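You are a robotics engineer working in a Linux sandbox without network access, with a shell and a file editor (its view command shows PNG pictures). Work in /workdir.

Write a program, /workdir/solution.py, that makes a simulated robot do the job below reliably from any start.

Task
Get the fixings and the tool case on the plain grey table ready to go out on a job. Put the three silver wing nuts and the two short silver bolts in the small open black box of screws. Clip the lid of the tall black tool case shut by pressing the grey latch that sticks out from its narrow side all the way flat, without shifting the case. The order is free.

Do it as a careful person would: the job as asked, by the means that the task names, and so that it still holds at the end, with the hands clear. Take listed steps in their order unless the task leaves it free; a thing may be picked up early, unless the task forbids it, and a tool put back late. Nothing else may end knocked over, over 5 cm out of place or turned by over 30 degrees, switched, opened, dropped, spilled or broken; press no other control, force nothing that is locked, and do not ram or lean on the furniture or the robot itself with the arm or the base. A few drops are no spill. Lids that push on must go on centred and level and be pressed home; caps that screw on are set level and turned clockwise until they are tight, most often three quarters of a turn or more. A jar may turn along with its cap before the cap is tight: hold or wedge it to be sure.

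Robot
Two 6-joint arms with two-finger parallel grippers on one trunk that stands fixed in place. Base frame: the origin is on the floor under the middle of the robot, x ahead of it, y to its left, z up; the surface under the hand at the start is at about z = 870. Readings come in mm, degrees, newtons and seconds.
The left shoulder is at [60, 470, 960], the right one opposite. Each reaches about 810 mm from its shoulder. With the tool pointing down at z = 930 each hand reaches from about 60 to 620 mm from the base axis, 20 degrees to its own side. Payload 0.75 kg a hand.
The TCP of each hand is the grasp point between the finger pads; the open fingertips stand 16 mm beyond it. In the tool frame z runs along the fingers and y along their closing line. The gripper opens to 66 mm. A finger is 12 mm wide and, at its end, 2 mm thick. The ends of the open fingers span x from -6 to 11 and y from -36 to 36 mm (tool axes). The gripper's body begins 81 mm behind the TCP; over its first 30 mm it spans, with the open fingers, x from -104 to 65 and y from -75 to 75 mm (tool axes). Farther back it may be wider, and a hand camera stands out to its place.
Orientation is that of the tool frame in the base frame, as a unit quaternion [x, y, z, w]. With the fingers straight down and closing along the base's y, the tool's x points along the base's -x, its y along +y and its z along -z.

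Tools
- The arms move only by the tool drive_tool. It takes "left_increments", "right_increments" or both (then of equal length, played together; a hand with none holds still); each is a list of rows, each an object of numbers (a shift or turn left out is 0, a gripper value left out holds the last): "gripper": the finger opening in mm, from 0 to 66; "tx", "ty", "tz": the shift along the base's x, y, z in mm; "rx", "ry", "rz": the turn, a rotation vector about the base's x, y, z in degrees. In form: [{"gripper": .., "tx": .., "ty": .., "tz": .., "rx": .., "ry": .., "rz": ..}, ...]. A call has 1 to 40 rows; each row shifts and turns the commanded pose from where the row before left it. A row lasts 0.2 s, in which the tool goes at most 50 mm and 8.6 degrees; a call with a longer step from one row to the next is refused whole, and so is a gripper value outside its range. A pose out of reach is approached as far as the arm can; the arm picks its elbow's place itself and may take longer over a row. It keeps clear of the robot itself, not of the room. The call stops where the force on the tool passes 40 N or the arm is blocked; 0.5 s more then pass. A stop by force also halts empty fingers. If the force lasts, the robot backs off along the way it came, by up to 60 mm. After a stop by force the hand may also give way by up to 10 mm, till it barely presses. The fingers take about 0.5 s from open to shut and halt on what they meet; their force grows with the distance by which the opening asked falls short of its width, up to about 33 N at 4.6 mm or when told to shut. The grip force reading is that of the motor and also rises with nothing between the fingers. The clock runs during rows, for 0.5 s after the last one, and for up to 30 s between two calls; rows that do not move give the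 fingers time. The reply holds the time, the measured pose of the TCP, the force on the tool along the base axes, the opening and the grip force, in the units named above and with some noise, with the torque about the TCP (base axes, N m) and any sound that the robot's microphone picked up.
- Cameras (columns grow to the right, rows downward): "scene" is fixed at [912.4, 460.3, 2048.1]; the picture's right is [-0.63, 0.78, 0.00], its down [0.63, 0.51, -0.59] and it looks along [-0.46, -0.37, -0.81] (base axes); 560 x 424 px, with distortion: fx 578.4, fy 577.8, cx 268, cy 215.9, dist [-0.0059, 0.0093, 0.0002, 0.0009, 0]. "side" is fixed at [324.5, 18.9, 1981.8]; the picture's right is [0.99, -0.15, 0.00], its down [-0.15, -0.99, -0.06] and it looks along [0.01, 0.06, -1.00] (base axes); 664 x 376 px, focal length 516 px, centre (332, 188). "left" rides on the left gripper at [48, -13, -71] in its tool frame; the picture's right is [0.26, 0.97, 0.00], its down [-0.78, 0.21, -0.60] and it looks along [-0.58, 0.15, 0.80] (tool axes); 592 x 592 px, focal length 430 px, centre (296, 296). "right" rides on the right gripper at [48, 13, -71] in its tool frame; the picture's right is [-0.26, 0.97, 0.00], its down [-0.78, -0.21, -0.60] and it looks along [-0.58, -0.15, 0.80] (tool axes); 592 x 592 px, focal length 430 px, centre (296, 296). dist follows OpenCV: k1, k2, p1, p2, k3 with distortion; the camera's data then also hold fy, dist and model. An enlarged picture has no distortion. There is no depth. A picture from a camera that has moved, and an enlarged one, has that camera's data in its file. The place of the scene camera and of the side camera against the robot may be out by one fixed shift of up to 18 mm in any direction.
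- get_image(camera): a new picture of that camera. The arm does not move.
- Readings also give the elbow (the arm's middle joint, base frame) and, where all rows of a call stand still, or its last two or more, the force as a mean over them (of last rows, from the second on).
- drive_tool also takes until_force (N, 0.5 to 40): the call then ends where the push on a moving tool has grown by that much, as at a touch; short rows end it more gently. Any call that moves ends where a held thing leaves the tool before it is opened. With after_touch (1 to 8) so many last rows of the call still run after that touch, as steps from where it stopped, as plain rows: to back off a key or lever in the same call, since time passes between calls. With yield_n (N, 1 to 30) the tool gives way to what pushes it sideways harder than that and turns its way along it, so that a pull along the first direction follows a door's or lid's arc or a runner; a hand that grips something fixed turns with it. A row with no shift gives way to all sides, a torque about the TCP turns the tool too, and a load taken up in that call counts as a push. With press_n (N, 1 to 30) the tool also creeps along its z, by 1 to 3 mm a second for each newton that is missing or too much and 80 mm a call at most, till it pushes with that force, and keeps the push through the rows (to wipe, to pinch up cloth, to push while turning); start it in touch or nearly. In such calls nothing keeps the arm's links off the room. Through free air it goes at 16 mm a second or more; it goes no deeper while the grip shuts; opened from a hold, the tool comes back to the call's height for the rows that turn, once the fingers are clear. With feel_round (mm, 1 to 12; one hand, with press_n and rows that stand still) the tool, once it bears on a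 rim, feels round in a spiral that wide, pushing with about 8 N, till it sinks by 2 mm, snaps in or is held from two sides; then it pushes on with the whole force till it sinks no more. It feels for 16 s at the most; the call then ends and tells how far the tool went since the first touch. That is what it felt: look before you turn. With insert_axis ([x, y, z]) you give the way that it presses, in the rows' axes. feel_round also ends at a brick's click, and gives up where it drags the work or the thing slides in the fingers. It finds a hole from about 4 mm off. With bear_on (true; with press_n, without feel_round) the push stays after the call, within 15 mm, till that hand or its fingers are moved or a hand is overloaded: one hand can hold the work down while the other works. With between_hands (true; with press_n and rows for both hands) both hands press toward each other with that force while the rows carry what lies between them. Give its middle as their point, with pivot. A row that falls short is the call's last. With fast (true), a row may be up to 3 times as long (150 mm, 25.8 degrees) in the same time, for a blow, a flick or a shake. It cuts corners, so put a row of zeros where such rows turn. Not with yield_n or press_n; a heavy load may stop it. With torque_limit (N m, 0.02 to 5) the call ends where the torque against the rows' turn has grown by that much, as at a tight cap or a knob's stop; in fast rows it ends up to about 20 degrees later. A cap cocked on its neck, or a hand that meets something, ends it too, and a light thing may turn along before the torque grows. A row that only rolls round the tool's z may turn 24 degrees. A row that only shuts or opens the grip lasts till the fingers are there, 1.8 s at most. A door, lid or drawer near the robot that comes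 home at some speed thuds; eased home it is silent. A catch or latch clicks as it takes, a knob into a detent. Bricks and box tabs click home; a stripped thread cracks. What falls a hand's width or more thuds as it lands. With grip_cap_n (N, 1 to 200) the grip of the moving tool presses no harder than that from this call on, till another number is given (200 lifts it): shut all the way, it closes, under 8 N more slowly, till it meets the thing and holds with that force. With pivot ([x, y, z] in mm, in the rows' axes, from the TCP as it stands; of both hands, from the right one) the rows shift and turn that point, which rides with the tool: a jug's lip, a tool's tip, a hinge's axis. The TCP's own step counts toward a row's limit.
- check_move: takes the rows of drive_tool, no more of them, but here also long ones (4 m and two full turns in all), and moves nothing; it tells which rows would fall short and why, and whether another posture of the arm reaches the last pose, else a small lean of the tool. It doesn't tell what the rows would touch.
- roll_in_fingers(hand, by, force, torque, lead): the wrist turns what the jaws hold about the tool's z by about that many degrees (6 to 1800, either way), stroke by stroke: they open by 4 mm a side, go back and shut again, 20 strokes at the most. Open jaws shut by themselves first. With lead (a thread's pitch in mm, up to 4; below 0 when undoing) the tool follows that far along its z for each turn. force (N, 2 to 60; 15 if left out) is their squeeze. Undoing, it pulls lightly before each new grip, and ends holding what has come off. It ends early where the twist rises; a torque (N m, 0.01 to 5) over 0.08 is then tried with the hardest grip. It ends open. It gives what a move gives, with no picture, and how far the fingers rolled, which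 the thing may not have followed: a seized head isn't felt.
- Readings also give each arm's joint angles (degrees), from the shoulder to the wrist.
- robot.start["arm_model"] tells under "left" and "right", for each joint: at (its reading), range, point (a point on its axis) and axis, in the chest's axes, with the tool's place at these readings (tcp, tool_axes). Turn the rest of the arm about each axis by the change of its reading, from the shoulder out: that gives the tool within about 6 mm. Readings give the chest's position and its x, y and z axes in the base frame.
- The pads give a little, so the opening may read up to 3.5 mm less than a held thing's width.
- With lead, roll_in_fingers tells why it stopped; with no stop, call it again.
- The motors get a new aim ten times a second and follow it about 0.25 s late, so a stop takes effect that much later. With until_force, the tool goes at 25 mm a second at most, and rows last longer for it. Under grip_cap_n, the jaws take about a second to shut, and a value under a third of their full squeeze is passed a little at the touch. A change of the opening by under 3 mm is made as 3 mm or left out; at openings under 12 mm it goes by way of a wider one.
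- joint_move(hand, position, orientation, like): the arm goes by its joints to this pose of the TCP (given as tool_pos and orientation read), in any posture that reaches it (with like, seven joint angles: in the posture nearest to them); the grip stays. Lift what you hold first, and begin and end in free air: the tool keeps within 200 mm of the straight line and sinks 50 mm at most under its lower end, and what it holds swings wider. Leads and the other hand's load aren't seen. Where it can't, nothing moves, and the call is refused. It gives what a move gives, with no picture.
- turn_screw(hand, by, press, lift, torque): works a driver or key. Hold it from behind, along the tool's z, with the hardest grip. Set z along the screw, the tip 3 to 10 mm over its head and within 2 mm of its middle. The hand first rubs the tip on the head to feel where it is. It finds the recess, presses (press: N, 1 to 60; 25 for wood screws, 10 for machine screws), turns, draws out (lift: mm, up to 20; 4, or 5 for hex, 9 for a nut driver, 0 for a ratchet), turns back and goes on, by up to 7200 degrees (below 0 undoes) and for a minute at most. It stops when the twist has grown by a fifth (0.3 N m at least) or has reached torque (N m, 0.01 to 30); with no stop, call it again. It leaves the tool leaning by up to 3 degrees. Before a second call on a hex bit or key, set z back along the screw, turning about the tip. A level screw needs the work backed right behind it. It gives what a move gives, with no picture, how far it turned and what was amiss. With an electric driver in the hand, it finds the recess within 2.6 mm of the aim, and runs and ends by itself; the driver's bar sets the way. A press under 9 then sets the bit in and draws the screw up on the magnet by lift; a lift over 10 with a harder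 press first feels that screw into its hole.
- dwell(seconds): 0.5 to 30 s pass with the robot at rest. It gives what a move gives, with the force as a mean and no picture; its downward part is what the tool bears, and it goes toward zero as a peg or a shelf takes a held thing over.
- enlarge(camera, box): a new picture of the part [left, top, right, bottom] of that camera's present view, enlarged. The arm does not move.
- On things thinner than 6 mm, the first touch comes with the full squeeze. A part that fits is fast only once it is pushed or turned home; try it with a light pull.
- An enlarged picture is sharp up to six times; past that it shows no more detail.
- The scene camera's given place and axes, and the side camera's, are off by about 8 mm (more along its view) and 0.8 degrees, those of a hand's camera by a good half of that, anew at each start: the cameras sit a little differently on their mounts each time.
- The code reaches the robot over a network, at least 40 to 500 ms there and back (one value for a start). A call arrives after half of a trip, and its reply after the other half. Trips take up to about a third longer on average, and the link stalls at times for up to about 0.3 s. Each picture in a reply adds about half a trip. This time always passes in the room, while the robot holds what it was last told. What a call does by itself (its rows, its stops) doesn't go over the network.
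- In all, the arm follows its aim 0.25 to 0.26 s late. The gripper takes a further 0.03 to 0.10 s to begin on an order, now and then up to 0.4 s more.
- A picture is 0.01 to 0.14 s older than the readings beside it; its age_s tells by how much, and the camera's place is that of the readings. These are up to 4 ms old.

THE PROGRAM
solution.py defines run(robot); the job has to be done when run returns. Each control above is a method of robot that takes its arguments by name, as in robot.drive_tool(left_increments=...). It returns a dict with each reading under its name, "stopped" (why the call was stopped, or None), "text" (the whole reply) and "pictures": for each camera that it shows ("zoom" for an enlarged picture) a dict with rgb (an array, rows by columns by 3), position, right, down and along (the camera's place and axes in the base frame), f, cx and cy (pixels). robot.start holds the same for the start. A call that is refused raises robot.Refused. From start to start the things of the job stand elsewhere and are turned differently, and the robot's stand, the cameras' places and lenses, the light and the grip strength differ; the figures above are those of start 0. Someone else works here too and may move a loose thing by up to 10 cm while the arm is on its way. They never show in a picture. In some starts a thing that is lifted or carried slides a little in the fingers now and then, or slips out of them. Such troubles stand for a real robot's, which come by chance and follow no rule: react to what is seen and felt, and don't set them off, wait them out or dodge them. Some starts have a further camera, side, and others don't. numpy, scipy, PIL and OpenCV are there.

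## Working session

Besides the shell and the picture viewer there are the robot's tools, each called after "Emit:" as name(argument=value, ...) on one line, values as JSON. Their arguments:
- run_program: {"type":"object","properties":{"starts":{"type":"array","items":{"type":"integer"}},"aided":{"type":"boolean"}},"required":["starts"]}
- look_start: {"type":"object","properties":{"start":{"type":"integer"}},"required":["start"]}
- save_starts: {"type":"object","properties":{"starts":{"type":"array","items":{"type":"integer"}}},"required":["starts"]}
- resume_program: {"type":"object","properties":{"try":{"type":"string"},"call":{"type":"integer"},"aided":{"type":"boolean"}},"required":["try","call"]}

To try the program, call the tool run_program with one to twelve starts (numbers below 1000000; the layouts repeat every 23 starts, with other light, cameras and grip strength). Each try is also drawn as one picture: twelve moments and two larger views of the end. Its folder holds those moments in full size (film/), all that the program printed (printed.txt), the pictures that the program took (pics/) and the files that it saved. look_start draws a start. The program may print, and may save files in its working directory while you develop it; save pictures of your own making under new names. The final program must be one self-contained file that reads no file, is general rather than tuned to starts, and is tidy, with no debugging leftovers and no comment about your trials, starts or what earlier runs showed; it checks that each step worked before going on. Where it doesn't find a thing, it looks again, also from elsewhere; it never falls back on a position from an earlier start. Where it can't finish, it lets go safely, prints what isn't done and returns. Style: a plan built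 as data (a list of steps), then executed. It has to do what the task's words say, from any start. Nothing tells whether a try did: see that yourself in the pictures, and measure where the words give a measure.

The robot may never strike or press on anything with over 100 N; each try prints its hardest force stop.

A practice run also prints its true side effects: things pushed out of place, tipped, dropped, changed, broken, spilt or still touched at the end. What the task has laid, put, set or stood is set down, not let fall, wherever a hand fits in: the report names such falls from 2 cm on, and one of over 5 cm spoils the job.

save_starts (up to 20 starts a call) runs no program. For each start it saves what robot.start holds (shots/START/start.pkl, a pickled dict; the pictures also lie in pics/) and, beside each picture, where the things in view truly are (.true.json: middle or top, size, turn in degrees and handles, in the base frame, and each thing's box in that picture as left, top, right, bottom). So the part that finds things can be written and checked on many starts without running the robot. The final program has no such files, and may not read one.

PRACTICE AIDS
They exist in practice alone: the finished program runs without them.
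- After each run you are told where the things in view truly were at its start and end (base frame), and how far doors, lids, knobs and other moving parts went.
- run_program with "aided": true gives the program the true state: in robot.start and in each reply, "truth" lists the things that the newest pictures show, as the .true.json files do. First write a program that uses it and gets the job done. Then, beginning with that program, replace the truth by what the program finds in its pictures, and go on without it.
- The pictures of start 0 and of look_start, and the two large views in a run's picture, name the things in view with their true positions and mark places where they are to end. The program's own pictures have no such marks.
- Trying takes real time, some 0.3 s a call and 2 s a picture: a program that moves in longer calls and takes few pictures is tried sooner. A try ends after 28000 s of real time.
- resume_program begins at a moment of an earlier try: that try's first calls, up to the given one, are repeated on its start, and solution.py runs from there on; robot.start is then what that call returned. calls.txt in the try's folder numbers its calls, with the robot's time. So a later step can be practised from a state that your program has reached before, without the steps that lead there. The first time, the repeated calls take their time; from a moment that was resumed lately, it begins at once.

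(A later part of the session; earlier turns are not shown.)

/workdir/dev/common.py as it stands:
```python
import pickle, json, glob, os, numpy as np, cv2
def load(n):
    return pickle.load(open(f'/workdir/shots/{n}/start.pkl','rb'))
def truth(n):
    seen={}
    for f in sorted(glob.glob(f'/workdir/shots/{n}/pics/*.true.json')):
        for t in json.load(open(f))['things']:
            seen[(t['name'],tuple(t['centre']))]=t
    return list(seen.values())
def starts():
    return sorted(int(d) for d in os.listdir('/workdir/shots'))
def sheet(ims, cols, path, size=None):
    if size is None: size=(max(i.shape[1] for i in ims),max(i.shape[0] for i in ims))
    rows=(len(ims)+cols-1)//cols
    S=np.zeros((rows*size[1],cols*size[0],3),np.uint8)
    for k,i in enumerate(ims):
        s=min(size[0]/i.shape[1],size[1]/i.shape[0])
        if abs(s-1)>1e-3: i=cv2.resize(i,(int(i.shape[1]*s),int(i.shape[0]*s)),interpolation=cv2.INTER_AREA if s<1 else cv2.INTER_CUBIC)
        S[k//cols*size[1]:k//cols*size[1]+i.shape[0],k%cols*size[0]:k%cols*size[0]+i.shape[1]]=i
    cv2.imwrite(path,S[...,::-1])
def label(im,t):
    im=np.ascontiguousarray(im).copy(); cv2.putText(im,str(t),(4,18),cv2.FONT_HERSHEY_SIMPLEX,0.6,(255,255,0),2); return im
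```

```bash
cd /workdir/dev; python3 -c "
from common import *
for n in starts():
    s=load(n); T=truth(n)
    d=lambda nm:[t for t in T if t['name']==nm]
    f=lambda t:'(%d,%d,%d)'%(t['centre'][0],t['centre'][1],t['yaw'])
    c=d('tool case catch')
    print(n,len(s['pictures']),'L',np.round(s['left_tool_pos']).astype(int),'R',np.round(s['right_tool_pos']).astype(int),'case',*map(f,d('black tool case')),'z',d('black tool case')[0]['foot_top_z'],'piv',c[0]['pivot'] if c else None,c[0]['now'] if c else None,'box',*map(f,d('box of wood screws')),'nuts',*map(f,d('wing nut')),'bolts',*map(f,d('short hex bolt')))
ims=[label(load(n)['pictures']['scene']['rgb'],n) for n in starts()]
sheet(ims[:12],3,'../view/scene_a.png'); sheet(ims[12:24],3,'../view/scene_b.png')
ims=[label(load(n)['pictures']['left']['rgb'],n) for n in starts()]
sheet(ims[:9],3,'../view/left_a.png')
ims=[label(load(n)['pictures']['side']['rgb'],n) for n in starts() if 'side' in load(n)['pictures']]
sheet(ims[:12],3,'../view/side_a.png')
"
```

```text
0 4 L [ 297  295 1178] R [ 300 -470 1158] case (445,-186,90) z [870.0, 1311.0] piv [532.0, -24.0, 1070.0] 70.0 box (397,180,-94) nuts (480,241,153) (423,327,-45) (439,40,153) bolts (347,262,-90) (313,142,-90)
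1 4 L [ 278  221 1177] R [ 301 -470 1158] case (445,-186,90) z [870.0, 1311.0] piv [532.0, -24.0, 1070.0] 70.0 box (488,158,36) nuts (278,261,55) (421,343,61) (367,92,101) bolts (347,262,-90) (313,142,-90)
2 4 L [ 287  306 1178] R [ 301 -470 1158] case (445,-186,90) z [870.0, 1311.0] piv [532.0, -24.0, 1070.0] 70.0 box (478,122,-121) nuts (382,376,-3) (492,299,-98) (373,51,130) bolts (347,262,-90) (313,142,-90)
3 4 L [ 258  133 1177] R [ 268 -111 1176] case (445,-286,90) z [870.0, 1311.0] piv [535.0, -125.0, 1070.0] 70.0 box (422,40,108) nuts (503,97,48) (388,235,142) (485,-73,-130) bolts (347,162,-90) (313,42,-90)
4 4 L [ 295  196 1177] R [ 300 -470 1159] case (495,-286,90) z [870.0, 1311.0] piv [582.0, -124.0, 1070.0] 70.0 box (482,55,121) nuts (366,254,135) (571,279,20) (426,-41,-177) bolts (397,162,-90) (363,42,-90)
5 4 L [ 280  312 1179] R [ 300 -470 1158] case (445,-186,90) z [870.0, 1311.0] piv [532.0, -24.0, 1070.0] 70.0 box (450,234,-10) nuts (443,356,105) (517,352,55) (521,90,149) bolts (347,262,-90) (313,142,-90)
6 4 L [ 271  228 1178] R [ 300 -470 1158] case (445,-186,90) z [870.0, 1311.0] piv [532.0, -24.0, 1070.0] 70.0 box (500,151,41) nuts (360,352,-28) (455,379,-54) (447,12,96) bolts (347,262,-90) (313,142,-90)
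7 4 L [ 257  136 1177] R [ 300 -470 1158] case (445,-236,90) z [870.0, 1311.0] piv [532.0, -74.0, 1070.0] 70.0 box (396,88,-103) nuts (276,148,145) (413,248,100) (504,-26,-37) bolts (347,212,-90) (313,92,-90)
8 4 L [ 282  214 1177] R [ 301 -470 1158] case (445,-236,90) z [870.0, 1311.0] piv [532.0, -74.0, 1070.0] 70.0 box (491,107,-15) nuts (431,285,113) (512,198,-107) (477,4,10) bolts (347,212,-90) (313,92,-90)
9 4 L [ 302  186 1177] R [ 286 -552 1158] case (395,-286,90) z [870.0, 1311.0] piv [482.0, -124.0, 1070.0] 70.0 box (459,23,91) nuts (420,279,136) (431,175,-24) (308,-49,-145) bolts (297,162,-90) (263,42,-90)
10 4 L [ 267  114 1177] R [ 286 -553 1158] case (395,-286,90) z [870.0, 1311.0] piv [482.0, -124.0, 1070.0] 70.0 box (443,133,104) nuts (290,84,7) (471,261,-73) (416,-62,81) bolts (297,162,-90) (263,42,-90)
11 4 L [ 255  138 1177] R [ 286 -552 1158] case (445,-286,90) z [870.0, 1311.0] piv [532.0, -124.0, 1070.0] 70.0 box (444,73,4) nuts (380,209,33) (433,255,-159) (365,-7,97) bolts (347,162,-90) (313,42,-90)
12 4 L [ 260  129 1177] R [ 286 -552 1158] case (445,-286,90) z [870.0, 1311.0] piv [532.0, -124.0, 1070.0] 70.0 box (416,27,154) nuts (456,239,12) (507,172,33) (413,-67,49) bolts (347,162,-90) (313,42,-90)
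13 4 L [ 266  117 1176] R [ 272 -101 1177] case (395,-286,90) z [870.0, 1311.0] piv [482.0, -124.0, 1070.0] 70.0 box (383,57,30) nuts (283,92,127) (417,297,-35) (324,-30,14) bolts (297,162,-90) (263,42,-90)
14 4 L [ 271  228 1202] R [ 300 -470 1159] case (445,-186,90) z [870.0, 1311.0] piv [532.0, -24.0, 1070.0] 70.0 box (485,103,48) nuts (537,271,113) (495,233,68) (387,66,-82) bolts (347,262,-90) (313,142,-90)
15 4 L [ 299  192 1177] R [ 286 -552 1158] case (445,-286,90) z [870.0, 1311.0] piv [532.0, -124.0, 1070.0] 70.0 box (454,67,-93) nuts (406,236,-79) (536,158,-92) (380,-30,-29) bolts (347,162,-90) (313,42,-90)
16 4 L [ 297  193 1177] R [ 300 -470 1159] case (445,-236,90) z [870.0, 1311.0] piv [532.0, -74.0, 1070.0] 70.0 box (405,86,-173) nuts (315,170,106) (540,116,74) (434,9,-9) bolts (347,212,-90) (313,92,-90)
17 4 L [ 282  215 1178] R [ 300 -471 1158] case (445,-236,90) z [870.0, 1311.0] piv [532.0, -74.0, 1070.0] 70.0 box (393,84,-105) nuts (372,342,-115) (477,280,80) (499,52,100) bolts (347,212,-90) (313,92,-90)
18 4 L [ 285  210 1177] R [ 300 -471 1158] case (445,-236,90) z [870.0, 1311.0] piv [532.0, -74.0, 1070.0] 70.0 box (386,51,-94) nuts (279,175,-108) (472,170,24) (536,17,-135) bolts (347,212,-90) (313,92,-90)
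19 4 L [ 286  209 1177] R [ 301 -470 1158] case (445,-236,90) z [870.0, 1311.0] piv [532.0, -74.0, 1070.0] 70.0 box (478,40,26) nuts (376,314,113) (464,239,10) (337,-1,33) bolts (347,212,-90) (313,92,-90)
20 4 L [ 294  298 1178] R [ 301 -470 1158] case (445,-186,90) z [870.0, 1311.0] piv [532.0, -24.0, 1070.0] 70.0 box (431,60,38) nuts (351,385,-40) (521,196,87) (532,130,163) bolts (347,262,-90) (313,142,-90)
21 4 L [ 300  188 1177] R [ 300 -470 1158] case (445,-236,90) z [870.0, 1311.0] piv [532.0, -74.0, 1070.0] 70.0 box (488,200,-2) nuts (431,76,-127) (408,314,-160) (532,73,-119) bolts (347,212,-90) (313,92,-90)
22 4 L [ 287  208 1178] R [ 301 -471 1158] case (445,-186,90) z [870.0, 1311.0] piv [532.0, -24.0, 1070.0] 70.0 box (431,170,-88) nuts (338,359,14) (496,334,134) (466,2,-17) bolts (347,262,-90) (313,142,-90)
23 4 L [ 270  230 1178] R [ 300 -470 1158] case (445,-186,90) z [870.0, 1311.0] piv [532.0, -24.0, 1070.0] 70.0 box (397,180,-94) nuts (480,241,153) (423,327,-45) (439,40,153) bolts (347,262,-90) (313,142,-90)
24 4 L [ 270  230 1177] R [ 301 -470 1158] case (445,-186,90) z [870.0, 1311.0] piv [532.0, -24.0, 1070.0] 70.0 box (488,158,36) nuts (278,261,55) (421,343,61) (367,92,101) bolts (347,262,-90) (313,142,-90)
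25 4 L [ 285  307 1178] R [ 300 -470 1158] case (445,-186,90) z [870.0, 1311.0] piv [532.0, -24.0, 1070.0] 70.0 box (478,122,-121) nuts (382,376,-3) (492,299,-98) (373,51,130) bolts (347,262,-90) (313,142,-90)
26 4 L [ 256  136 1177] R [ 286 -553 1158] case (445,-286,90) z [870.0, 1311.0] piv [532.0, -124.0, 1070.0] 70.0 box (422,40,108) nuts (503,97,49) (388,235,142) (485,-73,-130) bolts (347,162,-90) (313,42,-90)
27 4 L [ 260  127 1177] R [ 300 -470 1159] case (495,-286,90) z [870.0, 1311.0] piv [582.0, -124.0, 1070.0] 70.0 box (482,55,121) nuts (366,254,135) (571,279,20) (426,-41,-177) bolts (397,162,-90) (363,42,-90)
28 4 L [ 278  221 1178] R [ 300 -470 1158] case (445,-186,90) z [870.0, 1311.0] piv [532.0, -24.0, 1070.0] 70.0 box (450,234,-10) nuts (443,356,105) (517,352,55) (521,90,149) bolts (347,262,-90) (313,142,-90)
29 4 L [ 292  299 1203] R [ 300 -471 1158] case (445,-186,90) z [870.0, 1311.0] piv [532.0, -24.0, 1070.0] 70.0 box (500,151,41) nuts (360,352,-28) (455,379,-54) (447,12,96) bolts (347,262,-90) (313,142,-90)
30 4 L [ 308  176 1177] R [ 300 -470 1158] case (445,-236,90) z [870.0, 1311.0] piv [532.0, -74.0, 1070.0] 70.0 box (396,88,-103) nuts (276,148,145) (413,248,100) (504,-26,-37) bolts (347,212,-90) (313,92,-90)
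31 4 L [ 256  137 1177] R [ 301 -470 1158] case (445,-236,90) z [870.0, 1311.0] piv [532.0, -74.0, 1070.0] 70.0 box (491,107,-15) nuts (431,285,113) (512,198,-107) (477,4,10) bolts (347,212,-90) (313,92,-90)
```

View /workdir/view/scene_a.png

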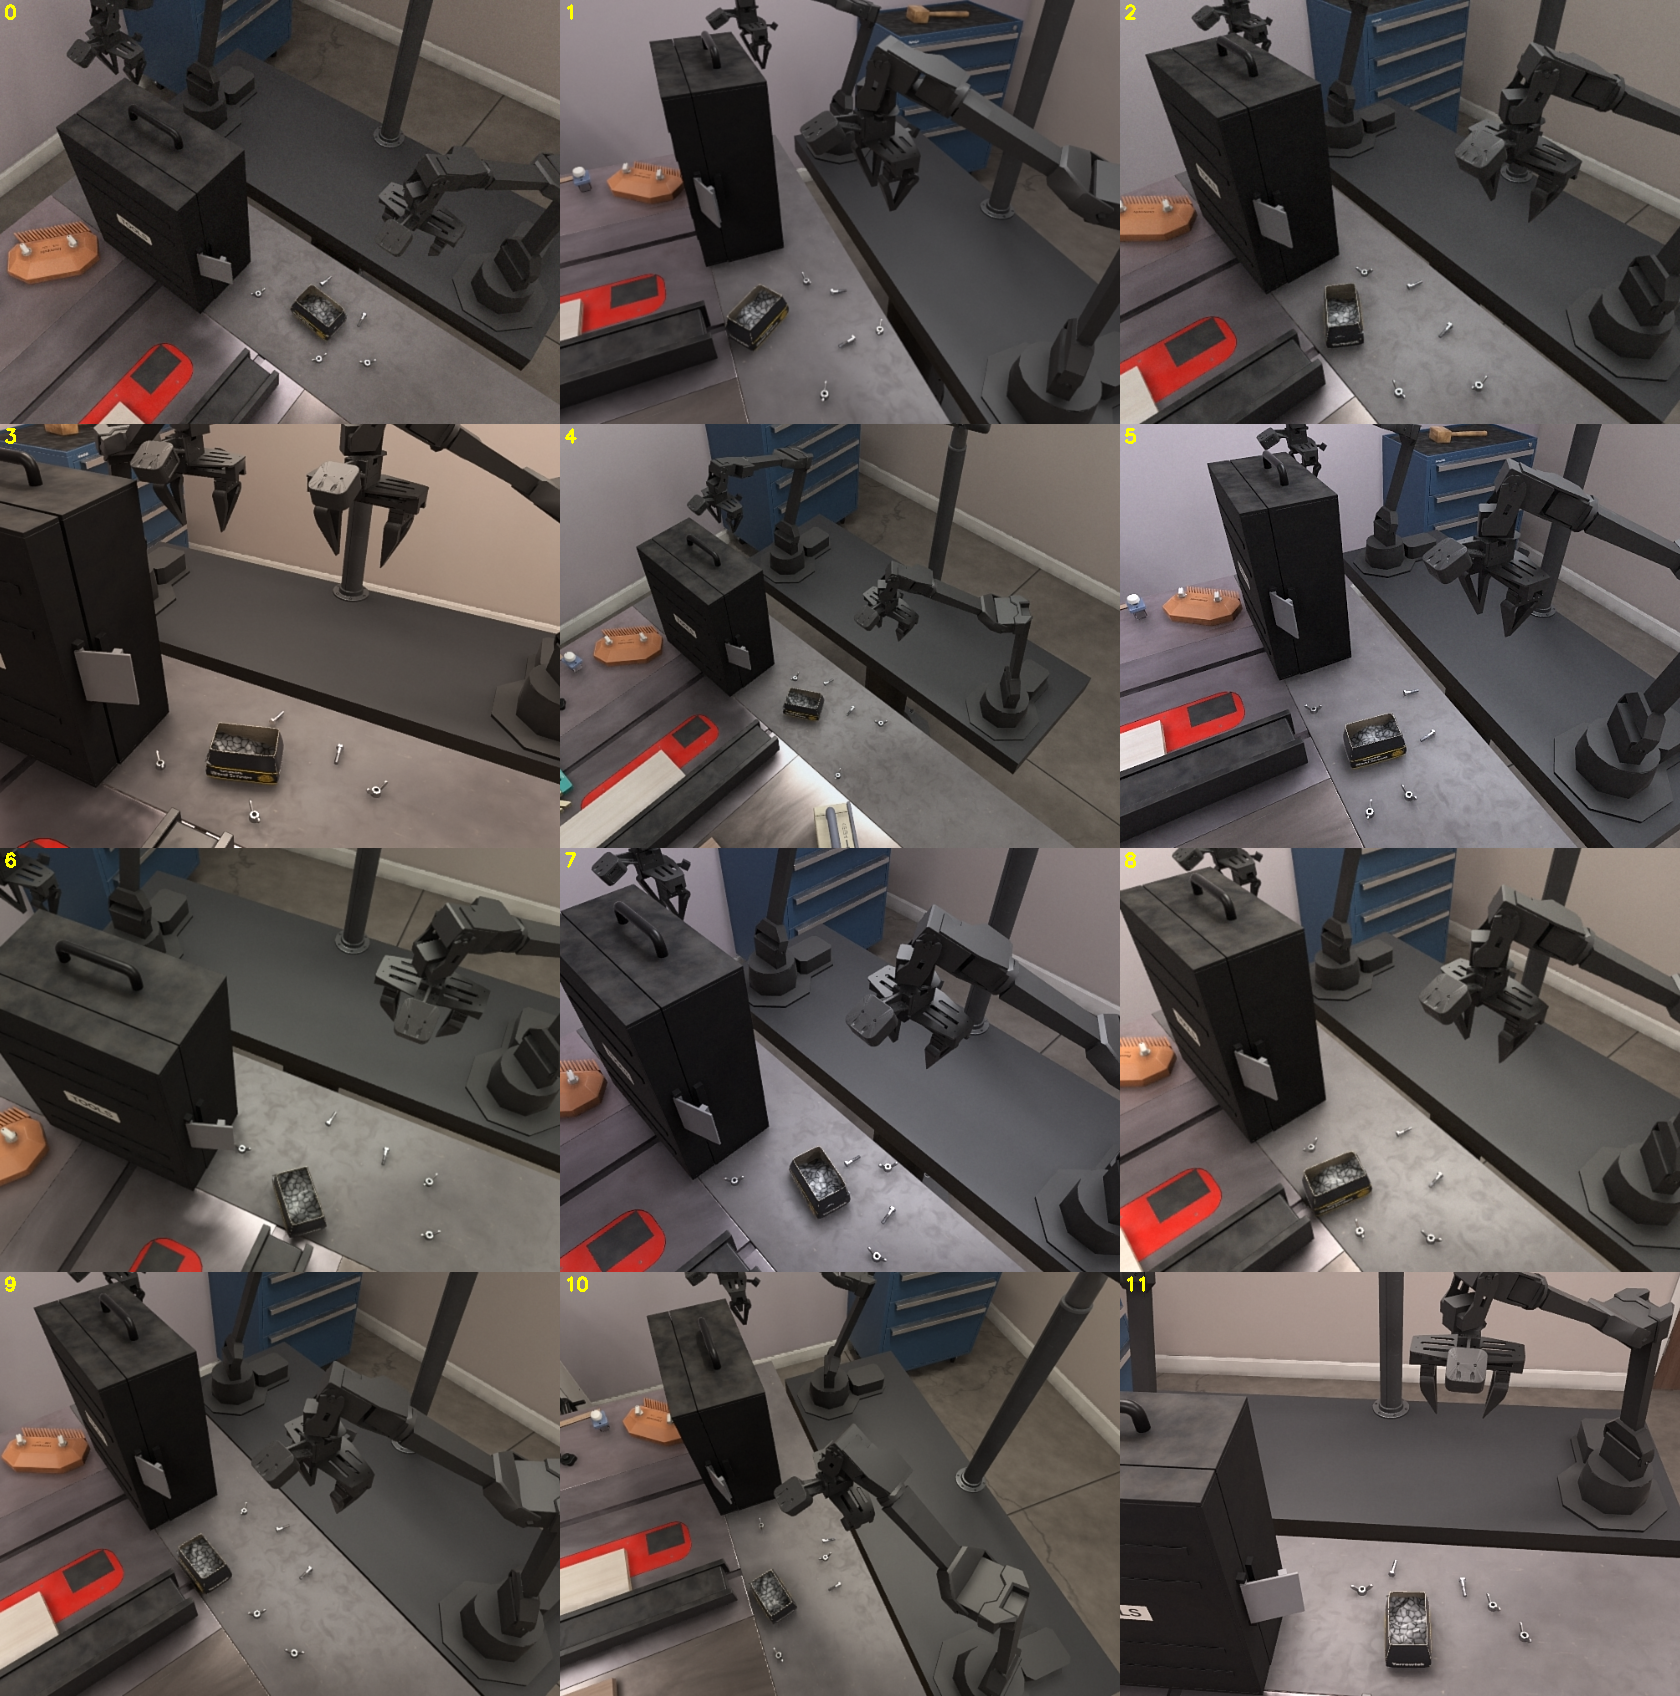

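View /workdir/view/left_a.png

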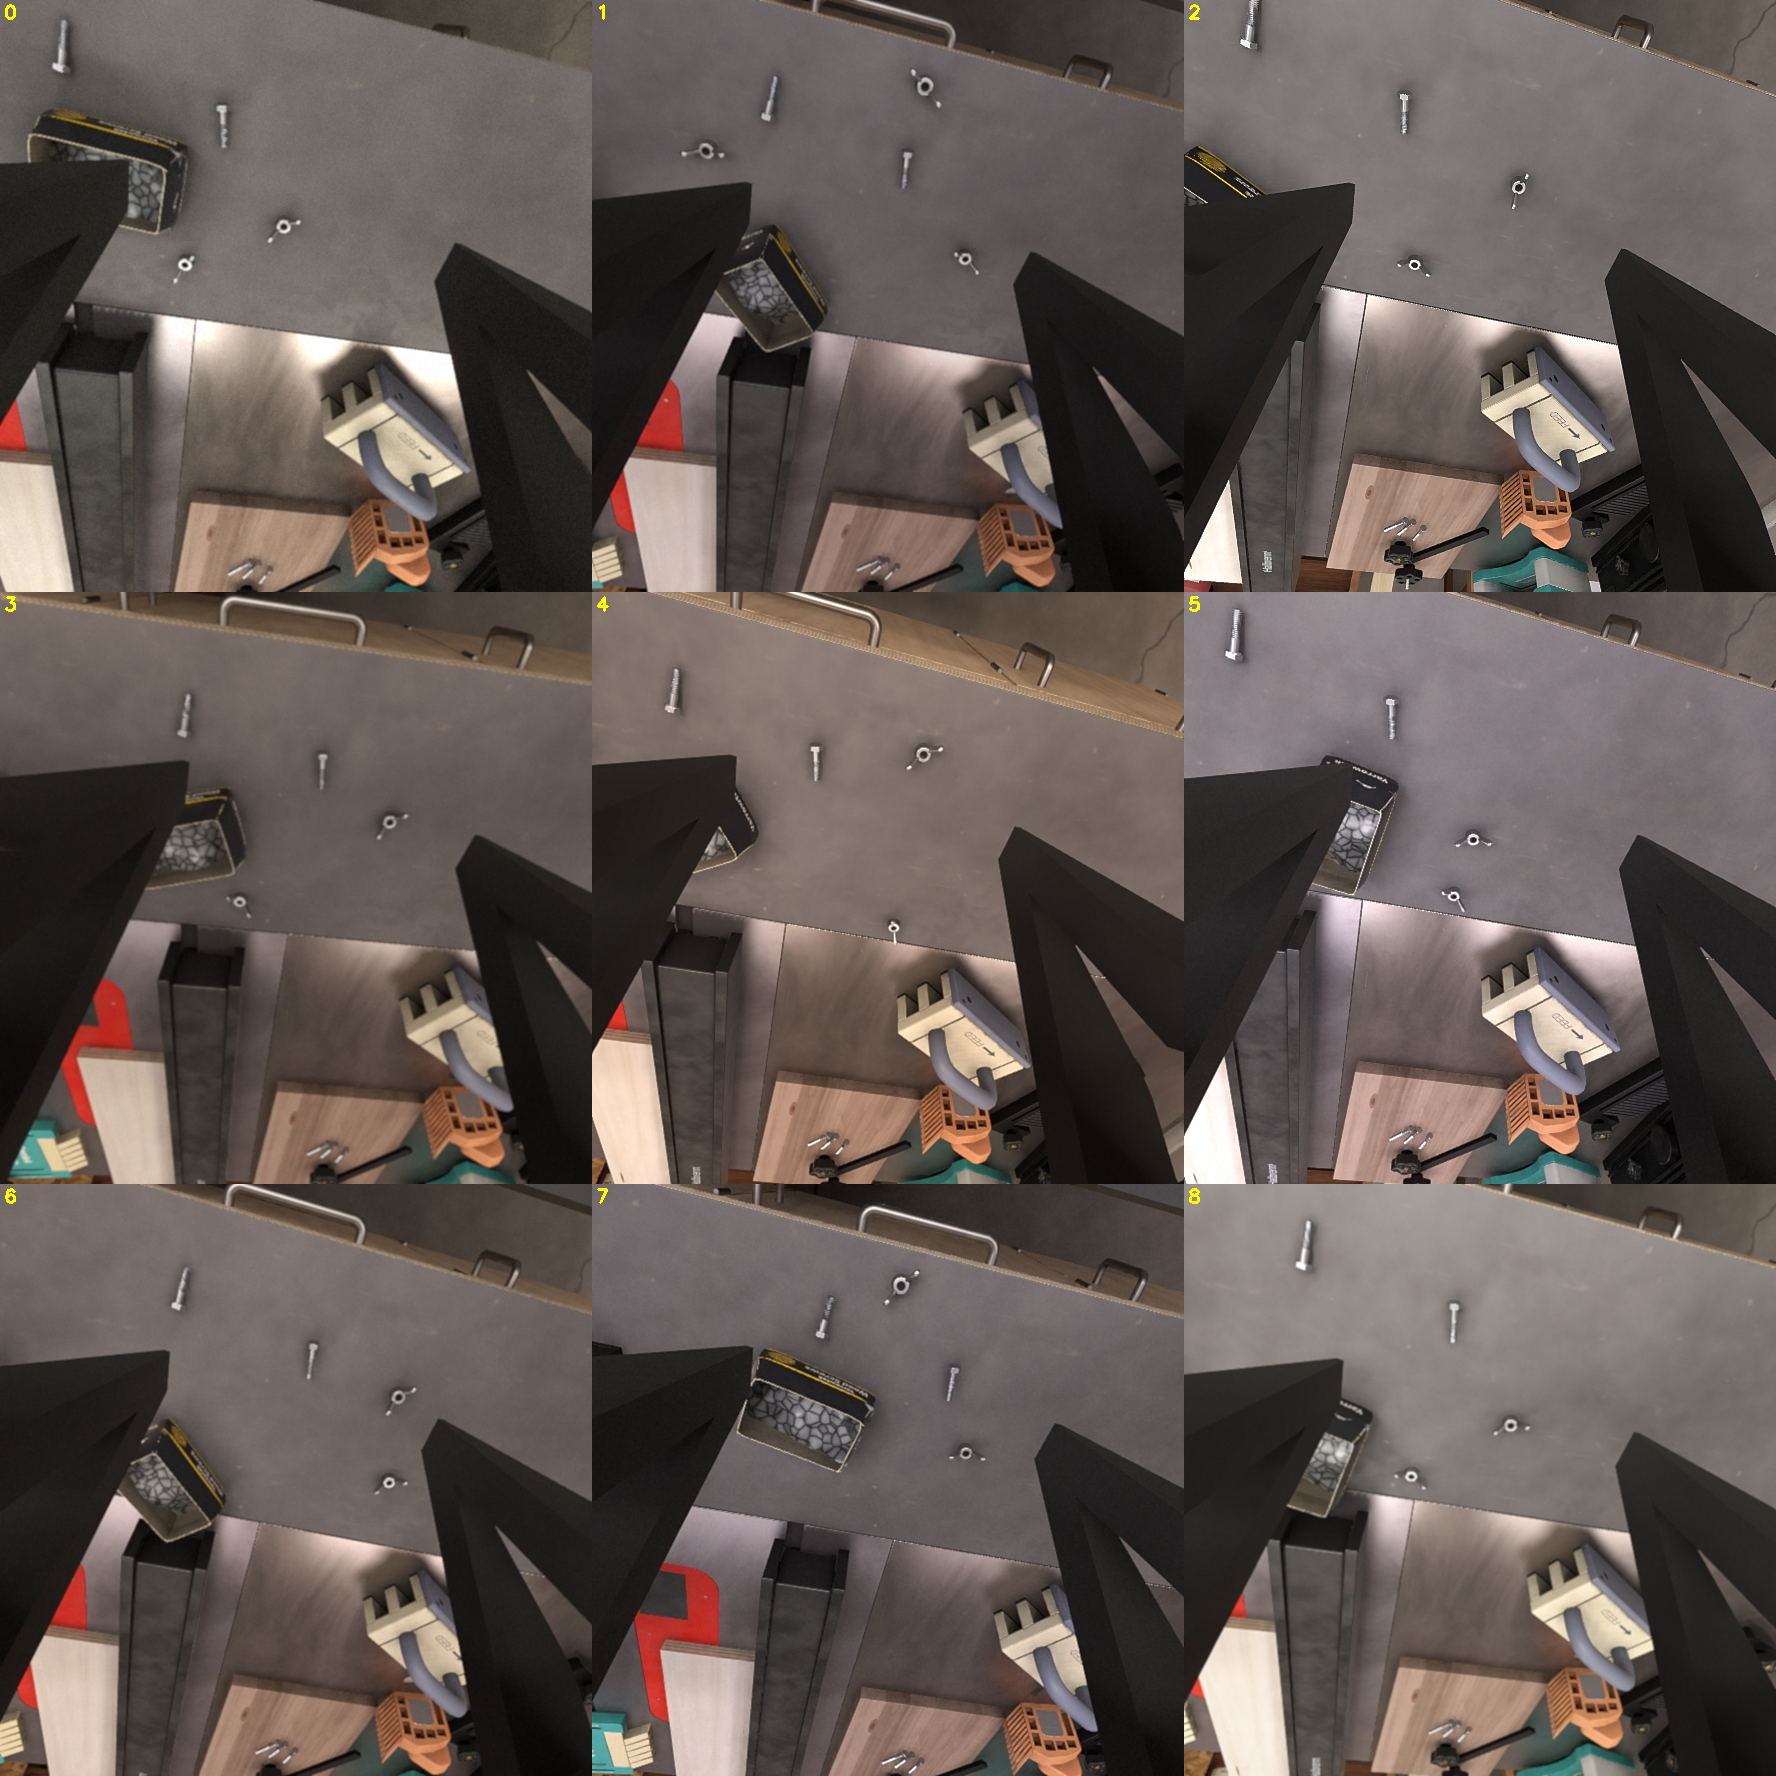

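View /workdir/view/side_a.png

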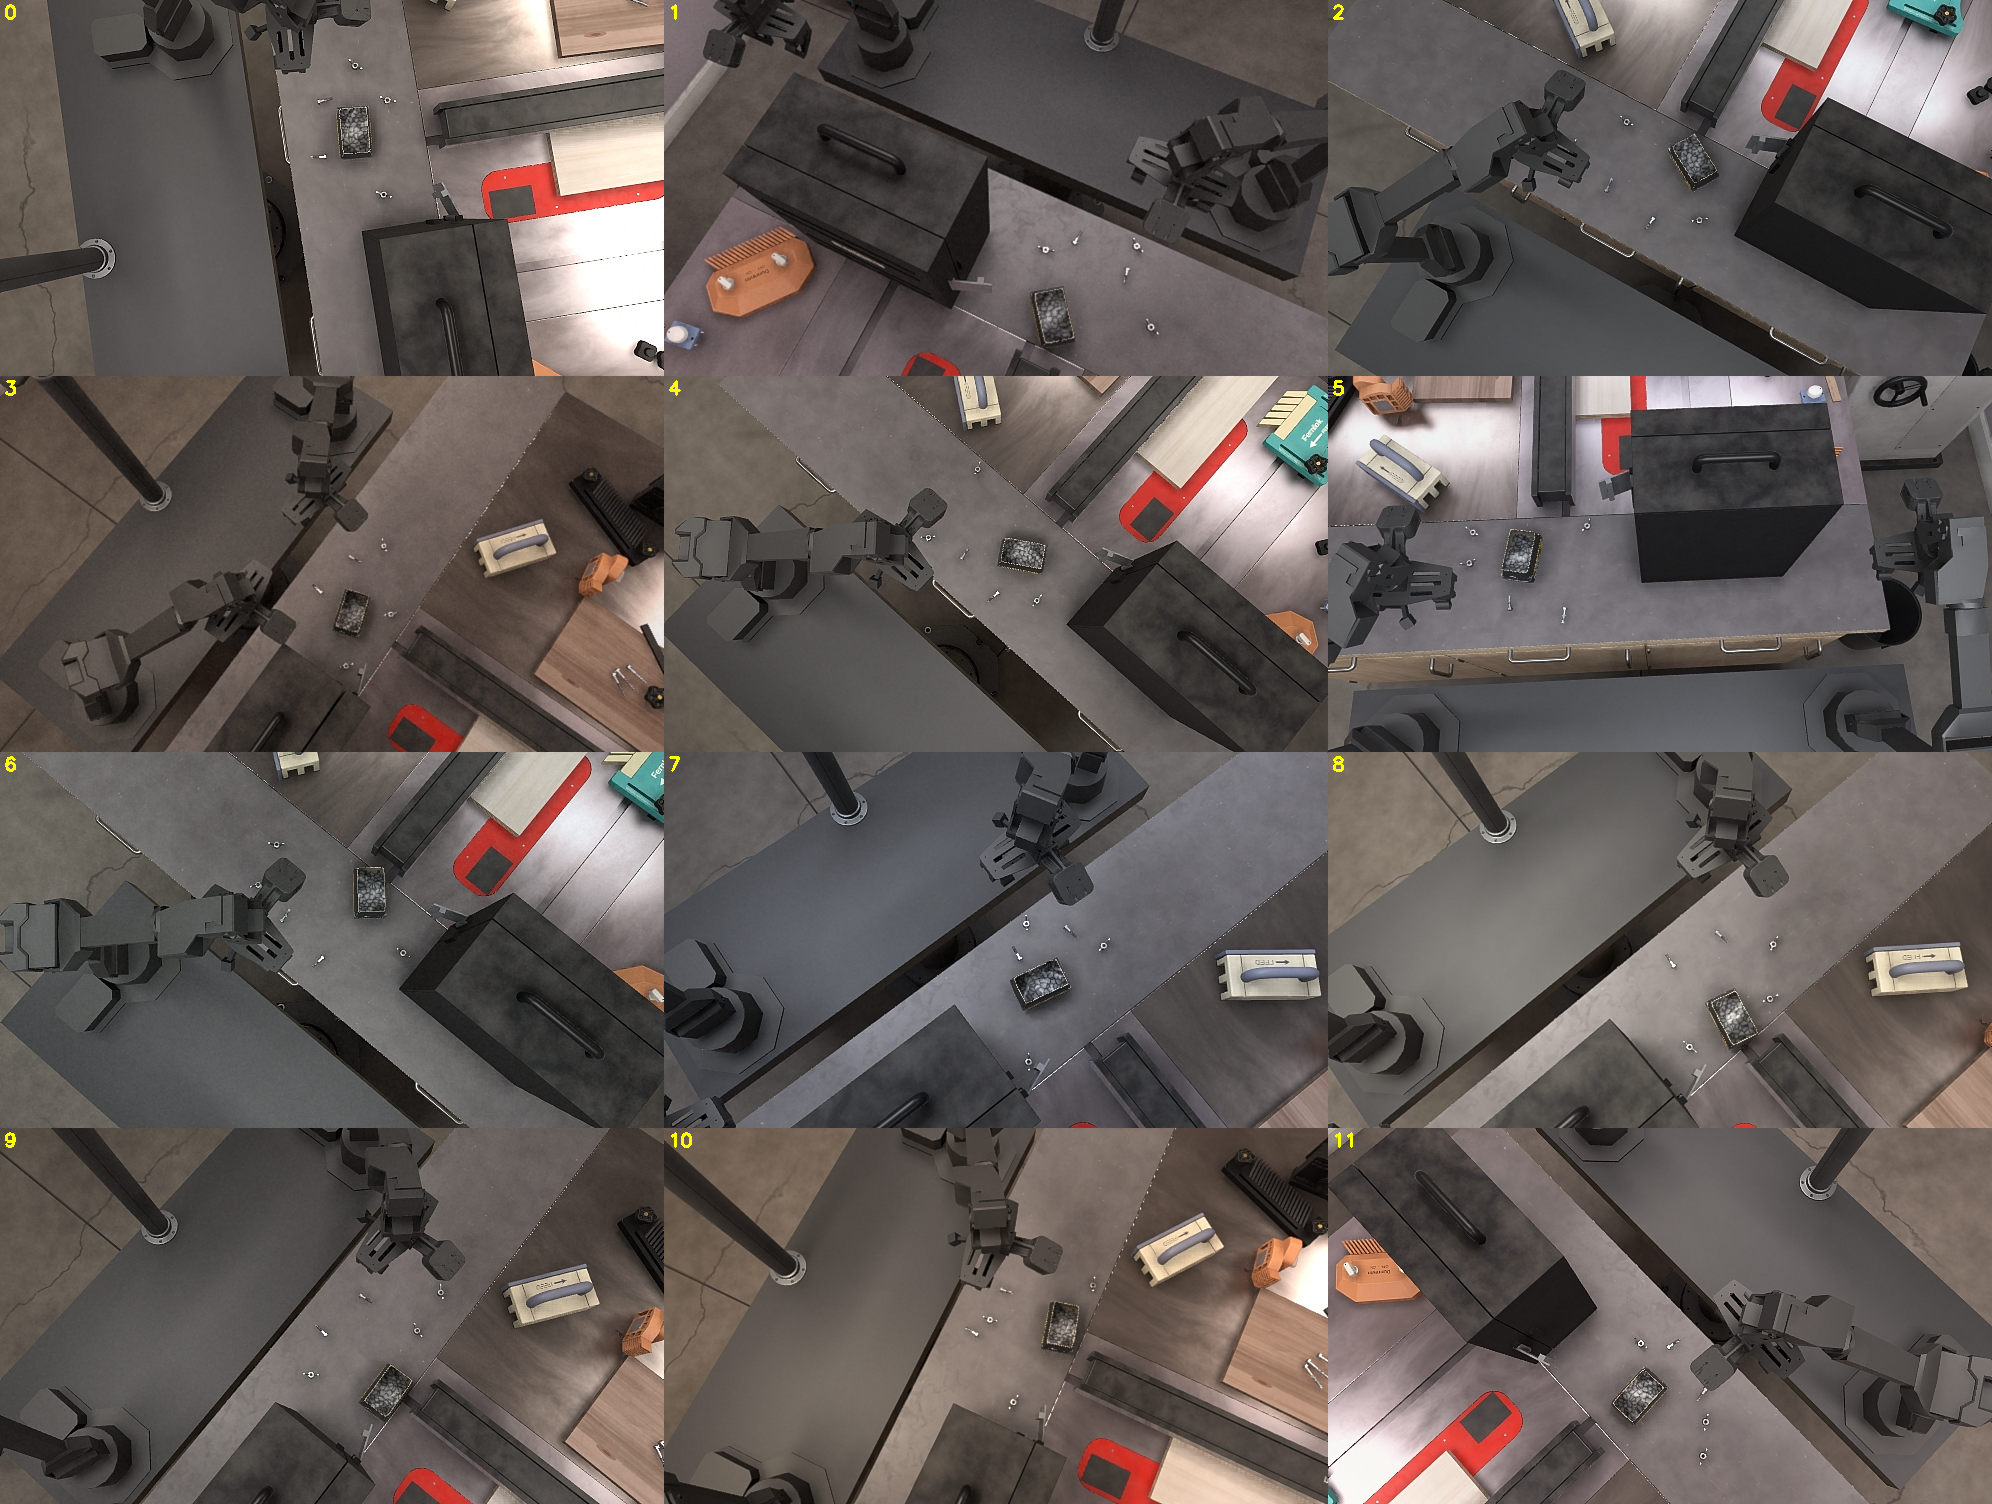

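```bash
cd /workdir; cat > solution.py <<'E'
import numpy as np, pickle, time, os
from scipy.spatial.transform import Rotation as Rot
LOG=[]
def call(robot,name,**k):
    t0=time.time()
    r=getattr(robot,name)(**k)
    LOG.append((name,k,r))
    print(len(LOG),name,'t',r.get('t'),'pos',r.get('left_tool_pos'),'q',r.get('left_orientation'),'F',r.get('left_wrist_force'),'w',r.get('left_gripper_width'),r.get('left_gripper_force'),'stop',r['stopped'],list(r.get('pictures',{})),'%.1fs'%(time.time()-t0))
    return r
def run(robot):
    print(os.getcwd(), dir(robot))
    LOG.append(('start',{},robot.start))
    r=call(robot,'drive_tool',left_increments=[{'tx':20}]*3)
    print(r['text']); print(r.keys())
    r=call(robot,'drive_tool',left_increments=[{}]*2)
    r=call(robot,'drive_tool',left_increments=[{}]*2)
    r=call(robot,'dwell',seconds=1)
    print(r['text'])
    r=call(robot,'get_image',camera='left')
    print(r['text'])
    r=call(robot,'enlarge',camera='scene',box=[170,220,270,310])
    print(r['text'], {k:v for k,v in r['pictures']['zoom'].items() if k!='rgb'}, r['pictures']['zoom']['rgb'].shape)
    r=call(robot,'enlarge',camera='side',box=[400,160,500,250])
    r=call(robot,'enlarge',camera='scene',box=[240,260,400,390])
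    r=robot.check_move(left_increments=[{'tx':300,'ty':-400,'tz':-300}])
    print(r)
    for g in (40,20,0):
        r=call(robot,'drive_tool',left_increments=[{'gripper':g},{}])
        r=call(robot,'get_image',camera='left')
    r=call(robot,'drive_tool',left_increments=[{'tz':-30,'gripper':40}]*5)
    r=call(robot,'get_image',camera='left')
    r=call(robot,'drive_tool',left_increments=[{'tz':-20}]*4)
    r=call(robot,'get_image',camera='left')
    r=call(robot,'drive_tool',left_increments=[{'ty':20}]*3)
    for i in range(3):
        r=call(robot,'drive_tool',left_increments=[{'tz':-10}]*1)
    r=call(robot,'drive_tool',left_increments=[{'tz':-4}]*20,until_force=6)
    print(r['text'])
    r=call(robot,'drive_tool',left_increments=[{}]*3)
    r=call(robot,'get_image',camera='left')
    r=call(robot,'enlarge',camera='scene',box=[300,280,420,400])
    for i in range(4):
        r=call(robot,'drive_tool',left_increments=[{'tz':-2},{},{}])
    for i in range(10):
        r=call(robot,'drive_tool',left_increments=[{'tz':2},{},{}])
    r=call(robot,'drive_tool',left_increments=[{'tz':30}]*4)
    pickle.dump(LOG,open('log.pkl','wb'))
E
```

```text
(no output)
```

Emit:
run_program(starts=[0], aided=true)

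```text
start 0: the program ran to its end; ended at 46 s after 42 calls; force stops 0; side effects: none; picture: runs/003_start0/film.png
truly, at the start (base frame, mm): wing nut middle [480.0, 241.0, 880.0], turned 153.0 degrees; box of wood screws middle [397.0, 180.0, 896.0], turned -94.0 degrees; wing nut middle [423.0, 327.0, 880.0], turned -45.0 degrees; wing nut middle [439.0, 40.0, 880.0], turned 153.0 degrees; short hex bolt middle [347.0, 262.0, 874.0], turned -90.0 degrees; short hex bolt middle [313.0, 142.0, 874.0], turned -90.0 degrees; tool case catch middle [525.0, 5.0, 1070.0], turned to 70.0 degrees (shut 0.0, open 80.0); black tool case middle [445.0, -186.0, 1090.0], turned 90.0 degrees; tool case lid middle [549.0, -191.0, 1072.0], turned to 0.0 degrees (shut 0.0, open 170.0); left magnet knob middle [623.0, -375.0, 921.0], turned to 0.0 degrees (shut 0.0, open 180.0); magnetic board comb middle [628.0, -457.0, 882.0], slid to 0.0 (shut 0.0, open 9.0)
truly, at the end (base frame, mm): wing nut middle [480.0, 241.0, 880.0], turned 153.0 degrees; box of wood screws middle [397.0, 180.0, 896.0], turned -94.0 degrees; wing nut middle [423.0, 327.0, 880.0], turned -45.0 degrees; wing nut middle [439.0, 40.0, 880.0], turned 153.0 degrees; short hex bolt middle [347.0, 262.0, 874.0], turned -90.0 degrees; short hex bolt middle [313.0, 142.0, 874.0], turned -90.0 degrees; tool case catch middle [525.0, 5.0, 1070.0], turned to 70.0 degrees (shut 0.0, open 80.0); middle outfeed drawer middle [364.0, 224.0, 726.0], slid to 0.0 (shut 0.0, open 220.0); black tool case middle [445.0, -186.0, 1090.0], turned 90.0 degrees; push block middle [662.0, 513.0, 931.0], turned -127.0 degrees; tool case lid middle [549.0, -191.0, 1072.0], turned to 0.0 degrees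 (shut 0.0, open 170.0); left magnet knob middle [623.0, -375.0, 921.0], turned to 0.0 degrees (shut 0.0, open 180.0); magnetic board comb middle [628.0, -457.0, 882.0], slid to 0.0 (shut 0.0, open 9.0)
truly, parts that move: tool case catch turns from 0 (shut) to 80 (open) degrees: 70 at the start, 70 to 70 on the way, 70 at the end; tool case lid turns from 0 (shut) to 170 (open) degrees: 0 at the start, 0 to 0 on the way, 0 at the end; left magnet knob turns from 0 (shut) to 180 (open) degrees: 0 at the start, 0 to 0 on the way, 0 at the end; magnetic board comb slides from 0 (shut) to 9 (open) mm: 0 at the start, 0 to 0 on the way, 0 at the end; middle outfeed drawer slides from 0 (shut) to 220 (open) mm: 0 at the start, 0 to 0 on the way, 0 at the end
left joints allow a turn about the tool's z of: [190.0, -150.0]
chest position: [-0.2, -0.2, 960.0]
chest axes: [[1.0, 0.0, 0.0001], [0.0, 1.0, 0.0001], [-0.0001, -0.0001, 1.0]]
stopped in row 12 (left hand): the force on the tool changed by as much as was asked; the commanded pose now lies on the row's line, as far along as the tool got
25 drive_tool t 24.5 pos [353.3, 357.4, 886.6] q [0.002, 1.0, 0.0, -0.004] F [-5.2, 2.0, -1.9] w 39.9 0.0 stop None [] 1.6s
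26 get_image t None pos None q None F None w None None stop None ['left'] 0.9s
27 enlarge t None pos None q None F None w None None stop None ['zoom'] 1.2s
28 drive_tool t 26.5 pos [353.8, 357.3, 886.6] q [0.002, 1.0, 0.0, -0.003] F [-0.8, -0.1, 4.5] w 39.9 0.0 stop None [] 1.2s
29 drive_tool t 27.9 pos [354.9, 356.8, 886.5] q [0.002, 1.0, -0.001, 0.001] F [-0.8, 0.3, 7.6] w 39.9 0.1 stop None [] 1.1s
30 drive_tool t 29.3 pos [354.9, 356.7, 886.3] q [0.002, 1.0, -0.001, 0.001] F [0.9, 1.7, 10.8] w 39.9 0.1 stop None [] 1.0s
31 drive_tool t 30.6 pos [355.1, 356.6, 886.2] q [0.002, 1.0, -0.002, 0.002] F [0.5, 1.3, 17.9] w 39.6 0.1 stop None [] 1.7s
32 drive_tool t 32.0 pos [355.0, 356.6, 886.3] q [0.002, 1.0, -0.002, 0.002] F [-2.0, 2.5, 12.4] w 39.6 0.1 stop None [] 1.1s
33 drive_tool t 33.4 pos [354.9, 356.7, 886.4] q [0.002, 1.0, -0.001, 0.002] F [-3.0, 2.0, 6.2] w 39.6 0.0 stop None [] 1.3s
34 drive_tool t 34.7 pos [354.8, 356.8, 886.5] q [0.001, 1.0, -0.001, 0.001] F [-1.7, 1.9, 0.3] w 39.9 0.0 stop None [] 0.9s
35 drive_tool t 36.0 pos [353.6, 356.9, 886.9] q [0.001, 1.0, 0.0, -0.002] F [-5.9, 2.2, -1.6] w 39.9 0.0 stop None [] 1.9s
36 drive_tool t 37.4 pos [352.7, 357.6, 886.7] q [0.001, 1.0, 0.001, -0.004] F [-3.4, 2.9, -3.3] w 39.9 0.0 stop None [] 1.4s
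37 drive_tool t 38.8 pos [351.7, 357.7, 887.2] q [0.001, 1.0, 0.003, -0.007] F [-5.1, 1.4, -5.3] w 39.9 0.0 stop None [] 1.2s
38 drive_tool t 40.1 pos [351.4, 358.0, 888.5] q [0.001, 1.0, 0.003, -0.01] F [-5.5, 1.7, -7.6] w 39.9 0.1 stop None [] 0.9s
39 drive_tool t 41.4 pos [351.2, 358.1, 888.9] q [0.001, 1.0, 0.003, -0.01] F [-0.8, 0.3, -7.7] w 39.9 0.2 stop None [] 1.9s
40 drive_tool t 42.8 pos [350.6, 358.2, 889.7] q [0.001, 1.0, 0.004, -0.013] F [-1.3, 0.7, -8.6] w 39.9 0.1 stop None [] 1.5s
41 drive_tool t 44.1 pos [350.7, 358.2, 890.7] q [0.001, 1.0, 0.005, -0.014] F [-1.2, 0.3, -8.9] w 39.9 0.0 stop None [] 2.3s
42 drive_tool t 45.7 pos [355.8, 356.7, 1007.6] q [0.001, 1.0, 0.006, -0.016] F [1.5, -0.8, -9.0] w 39.9 0.0 stop None [] 1.4s
```

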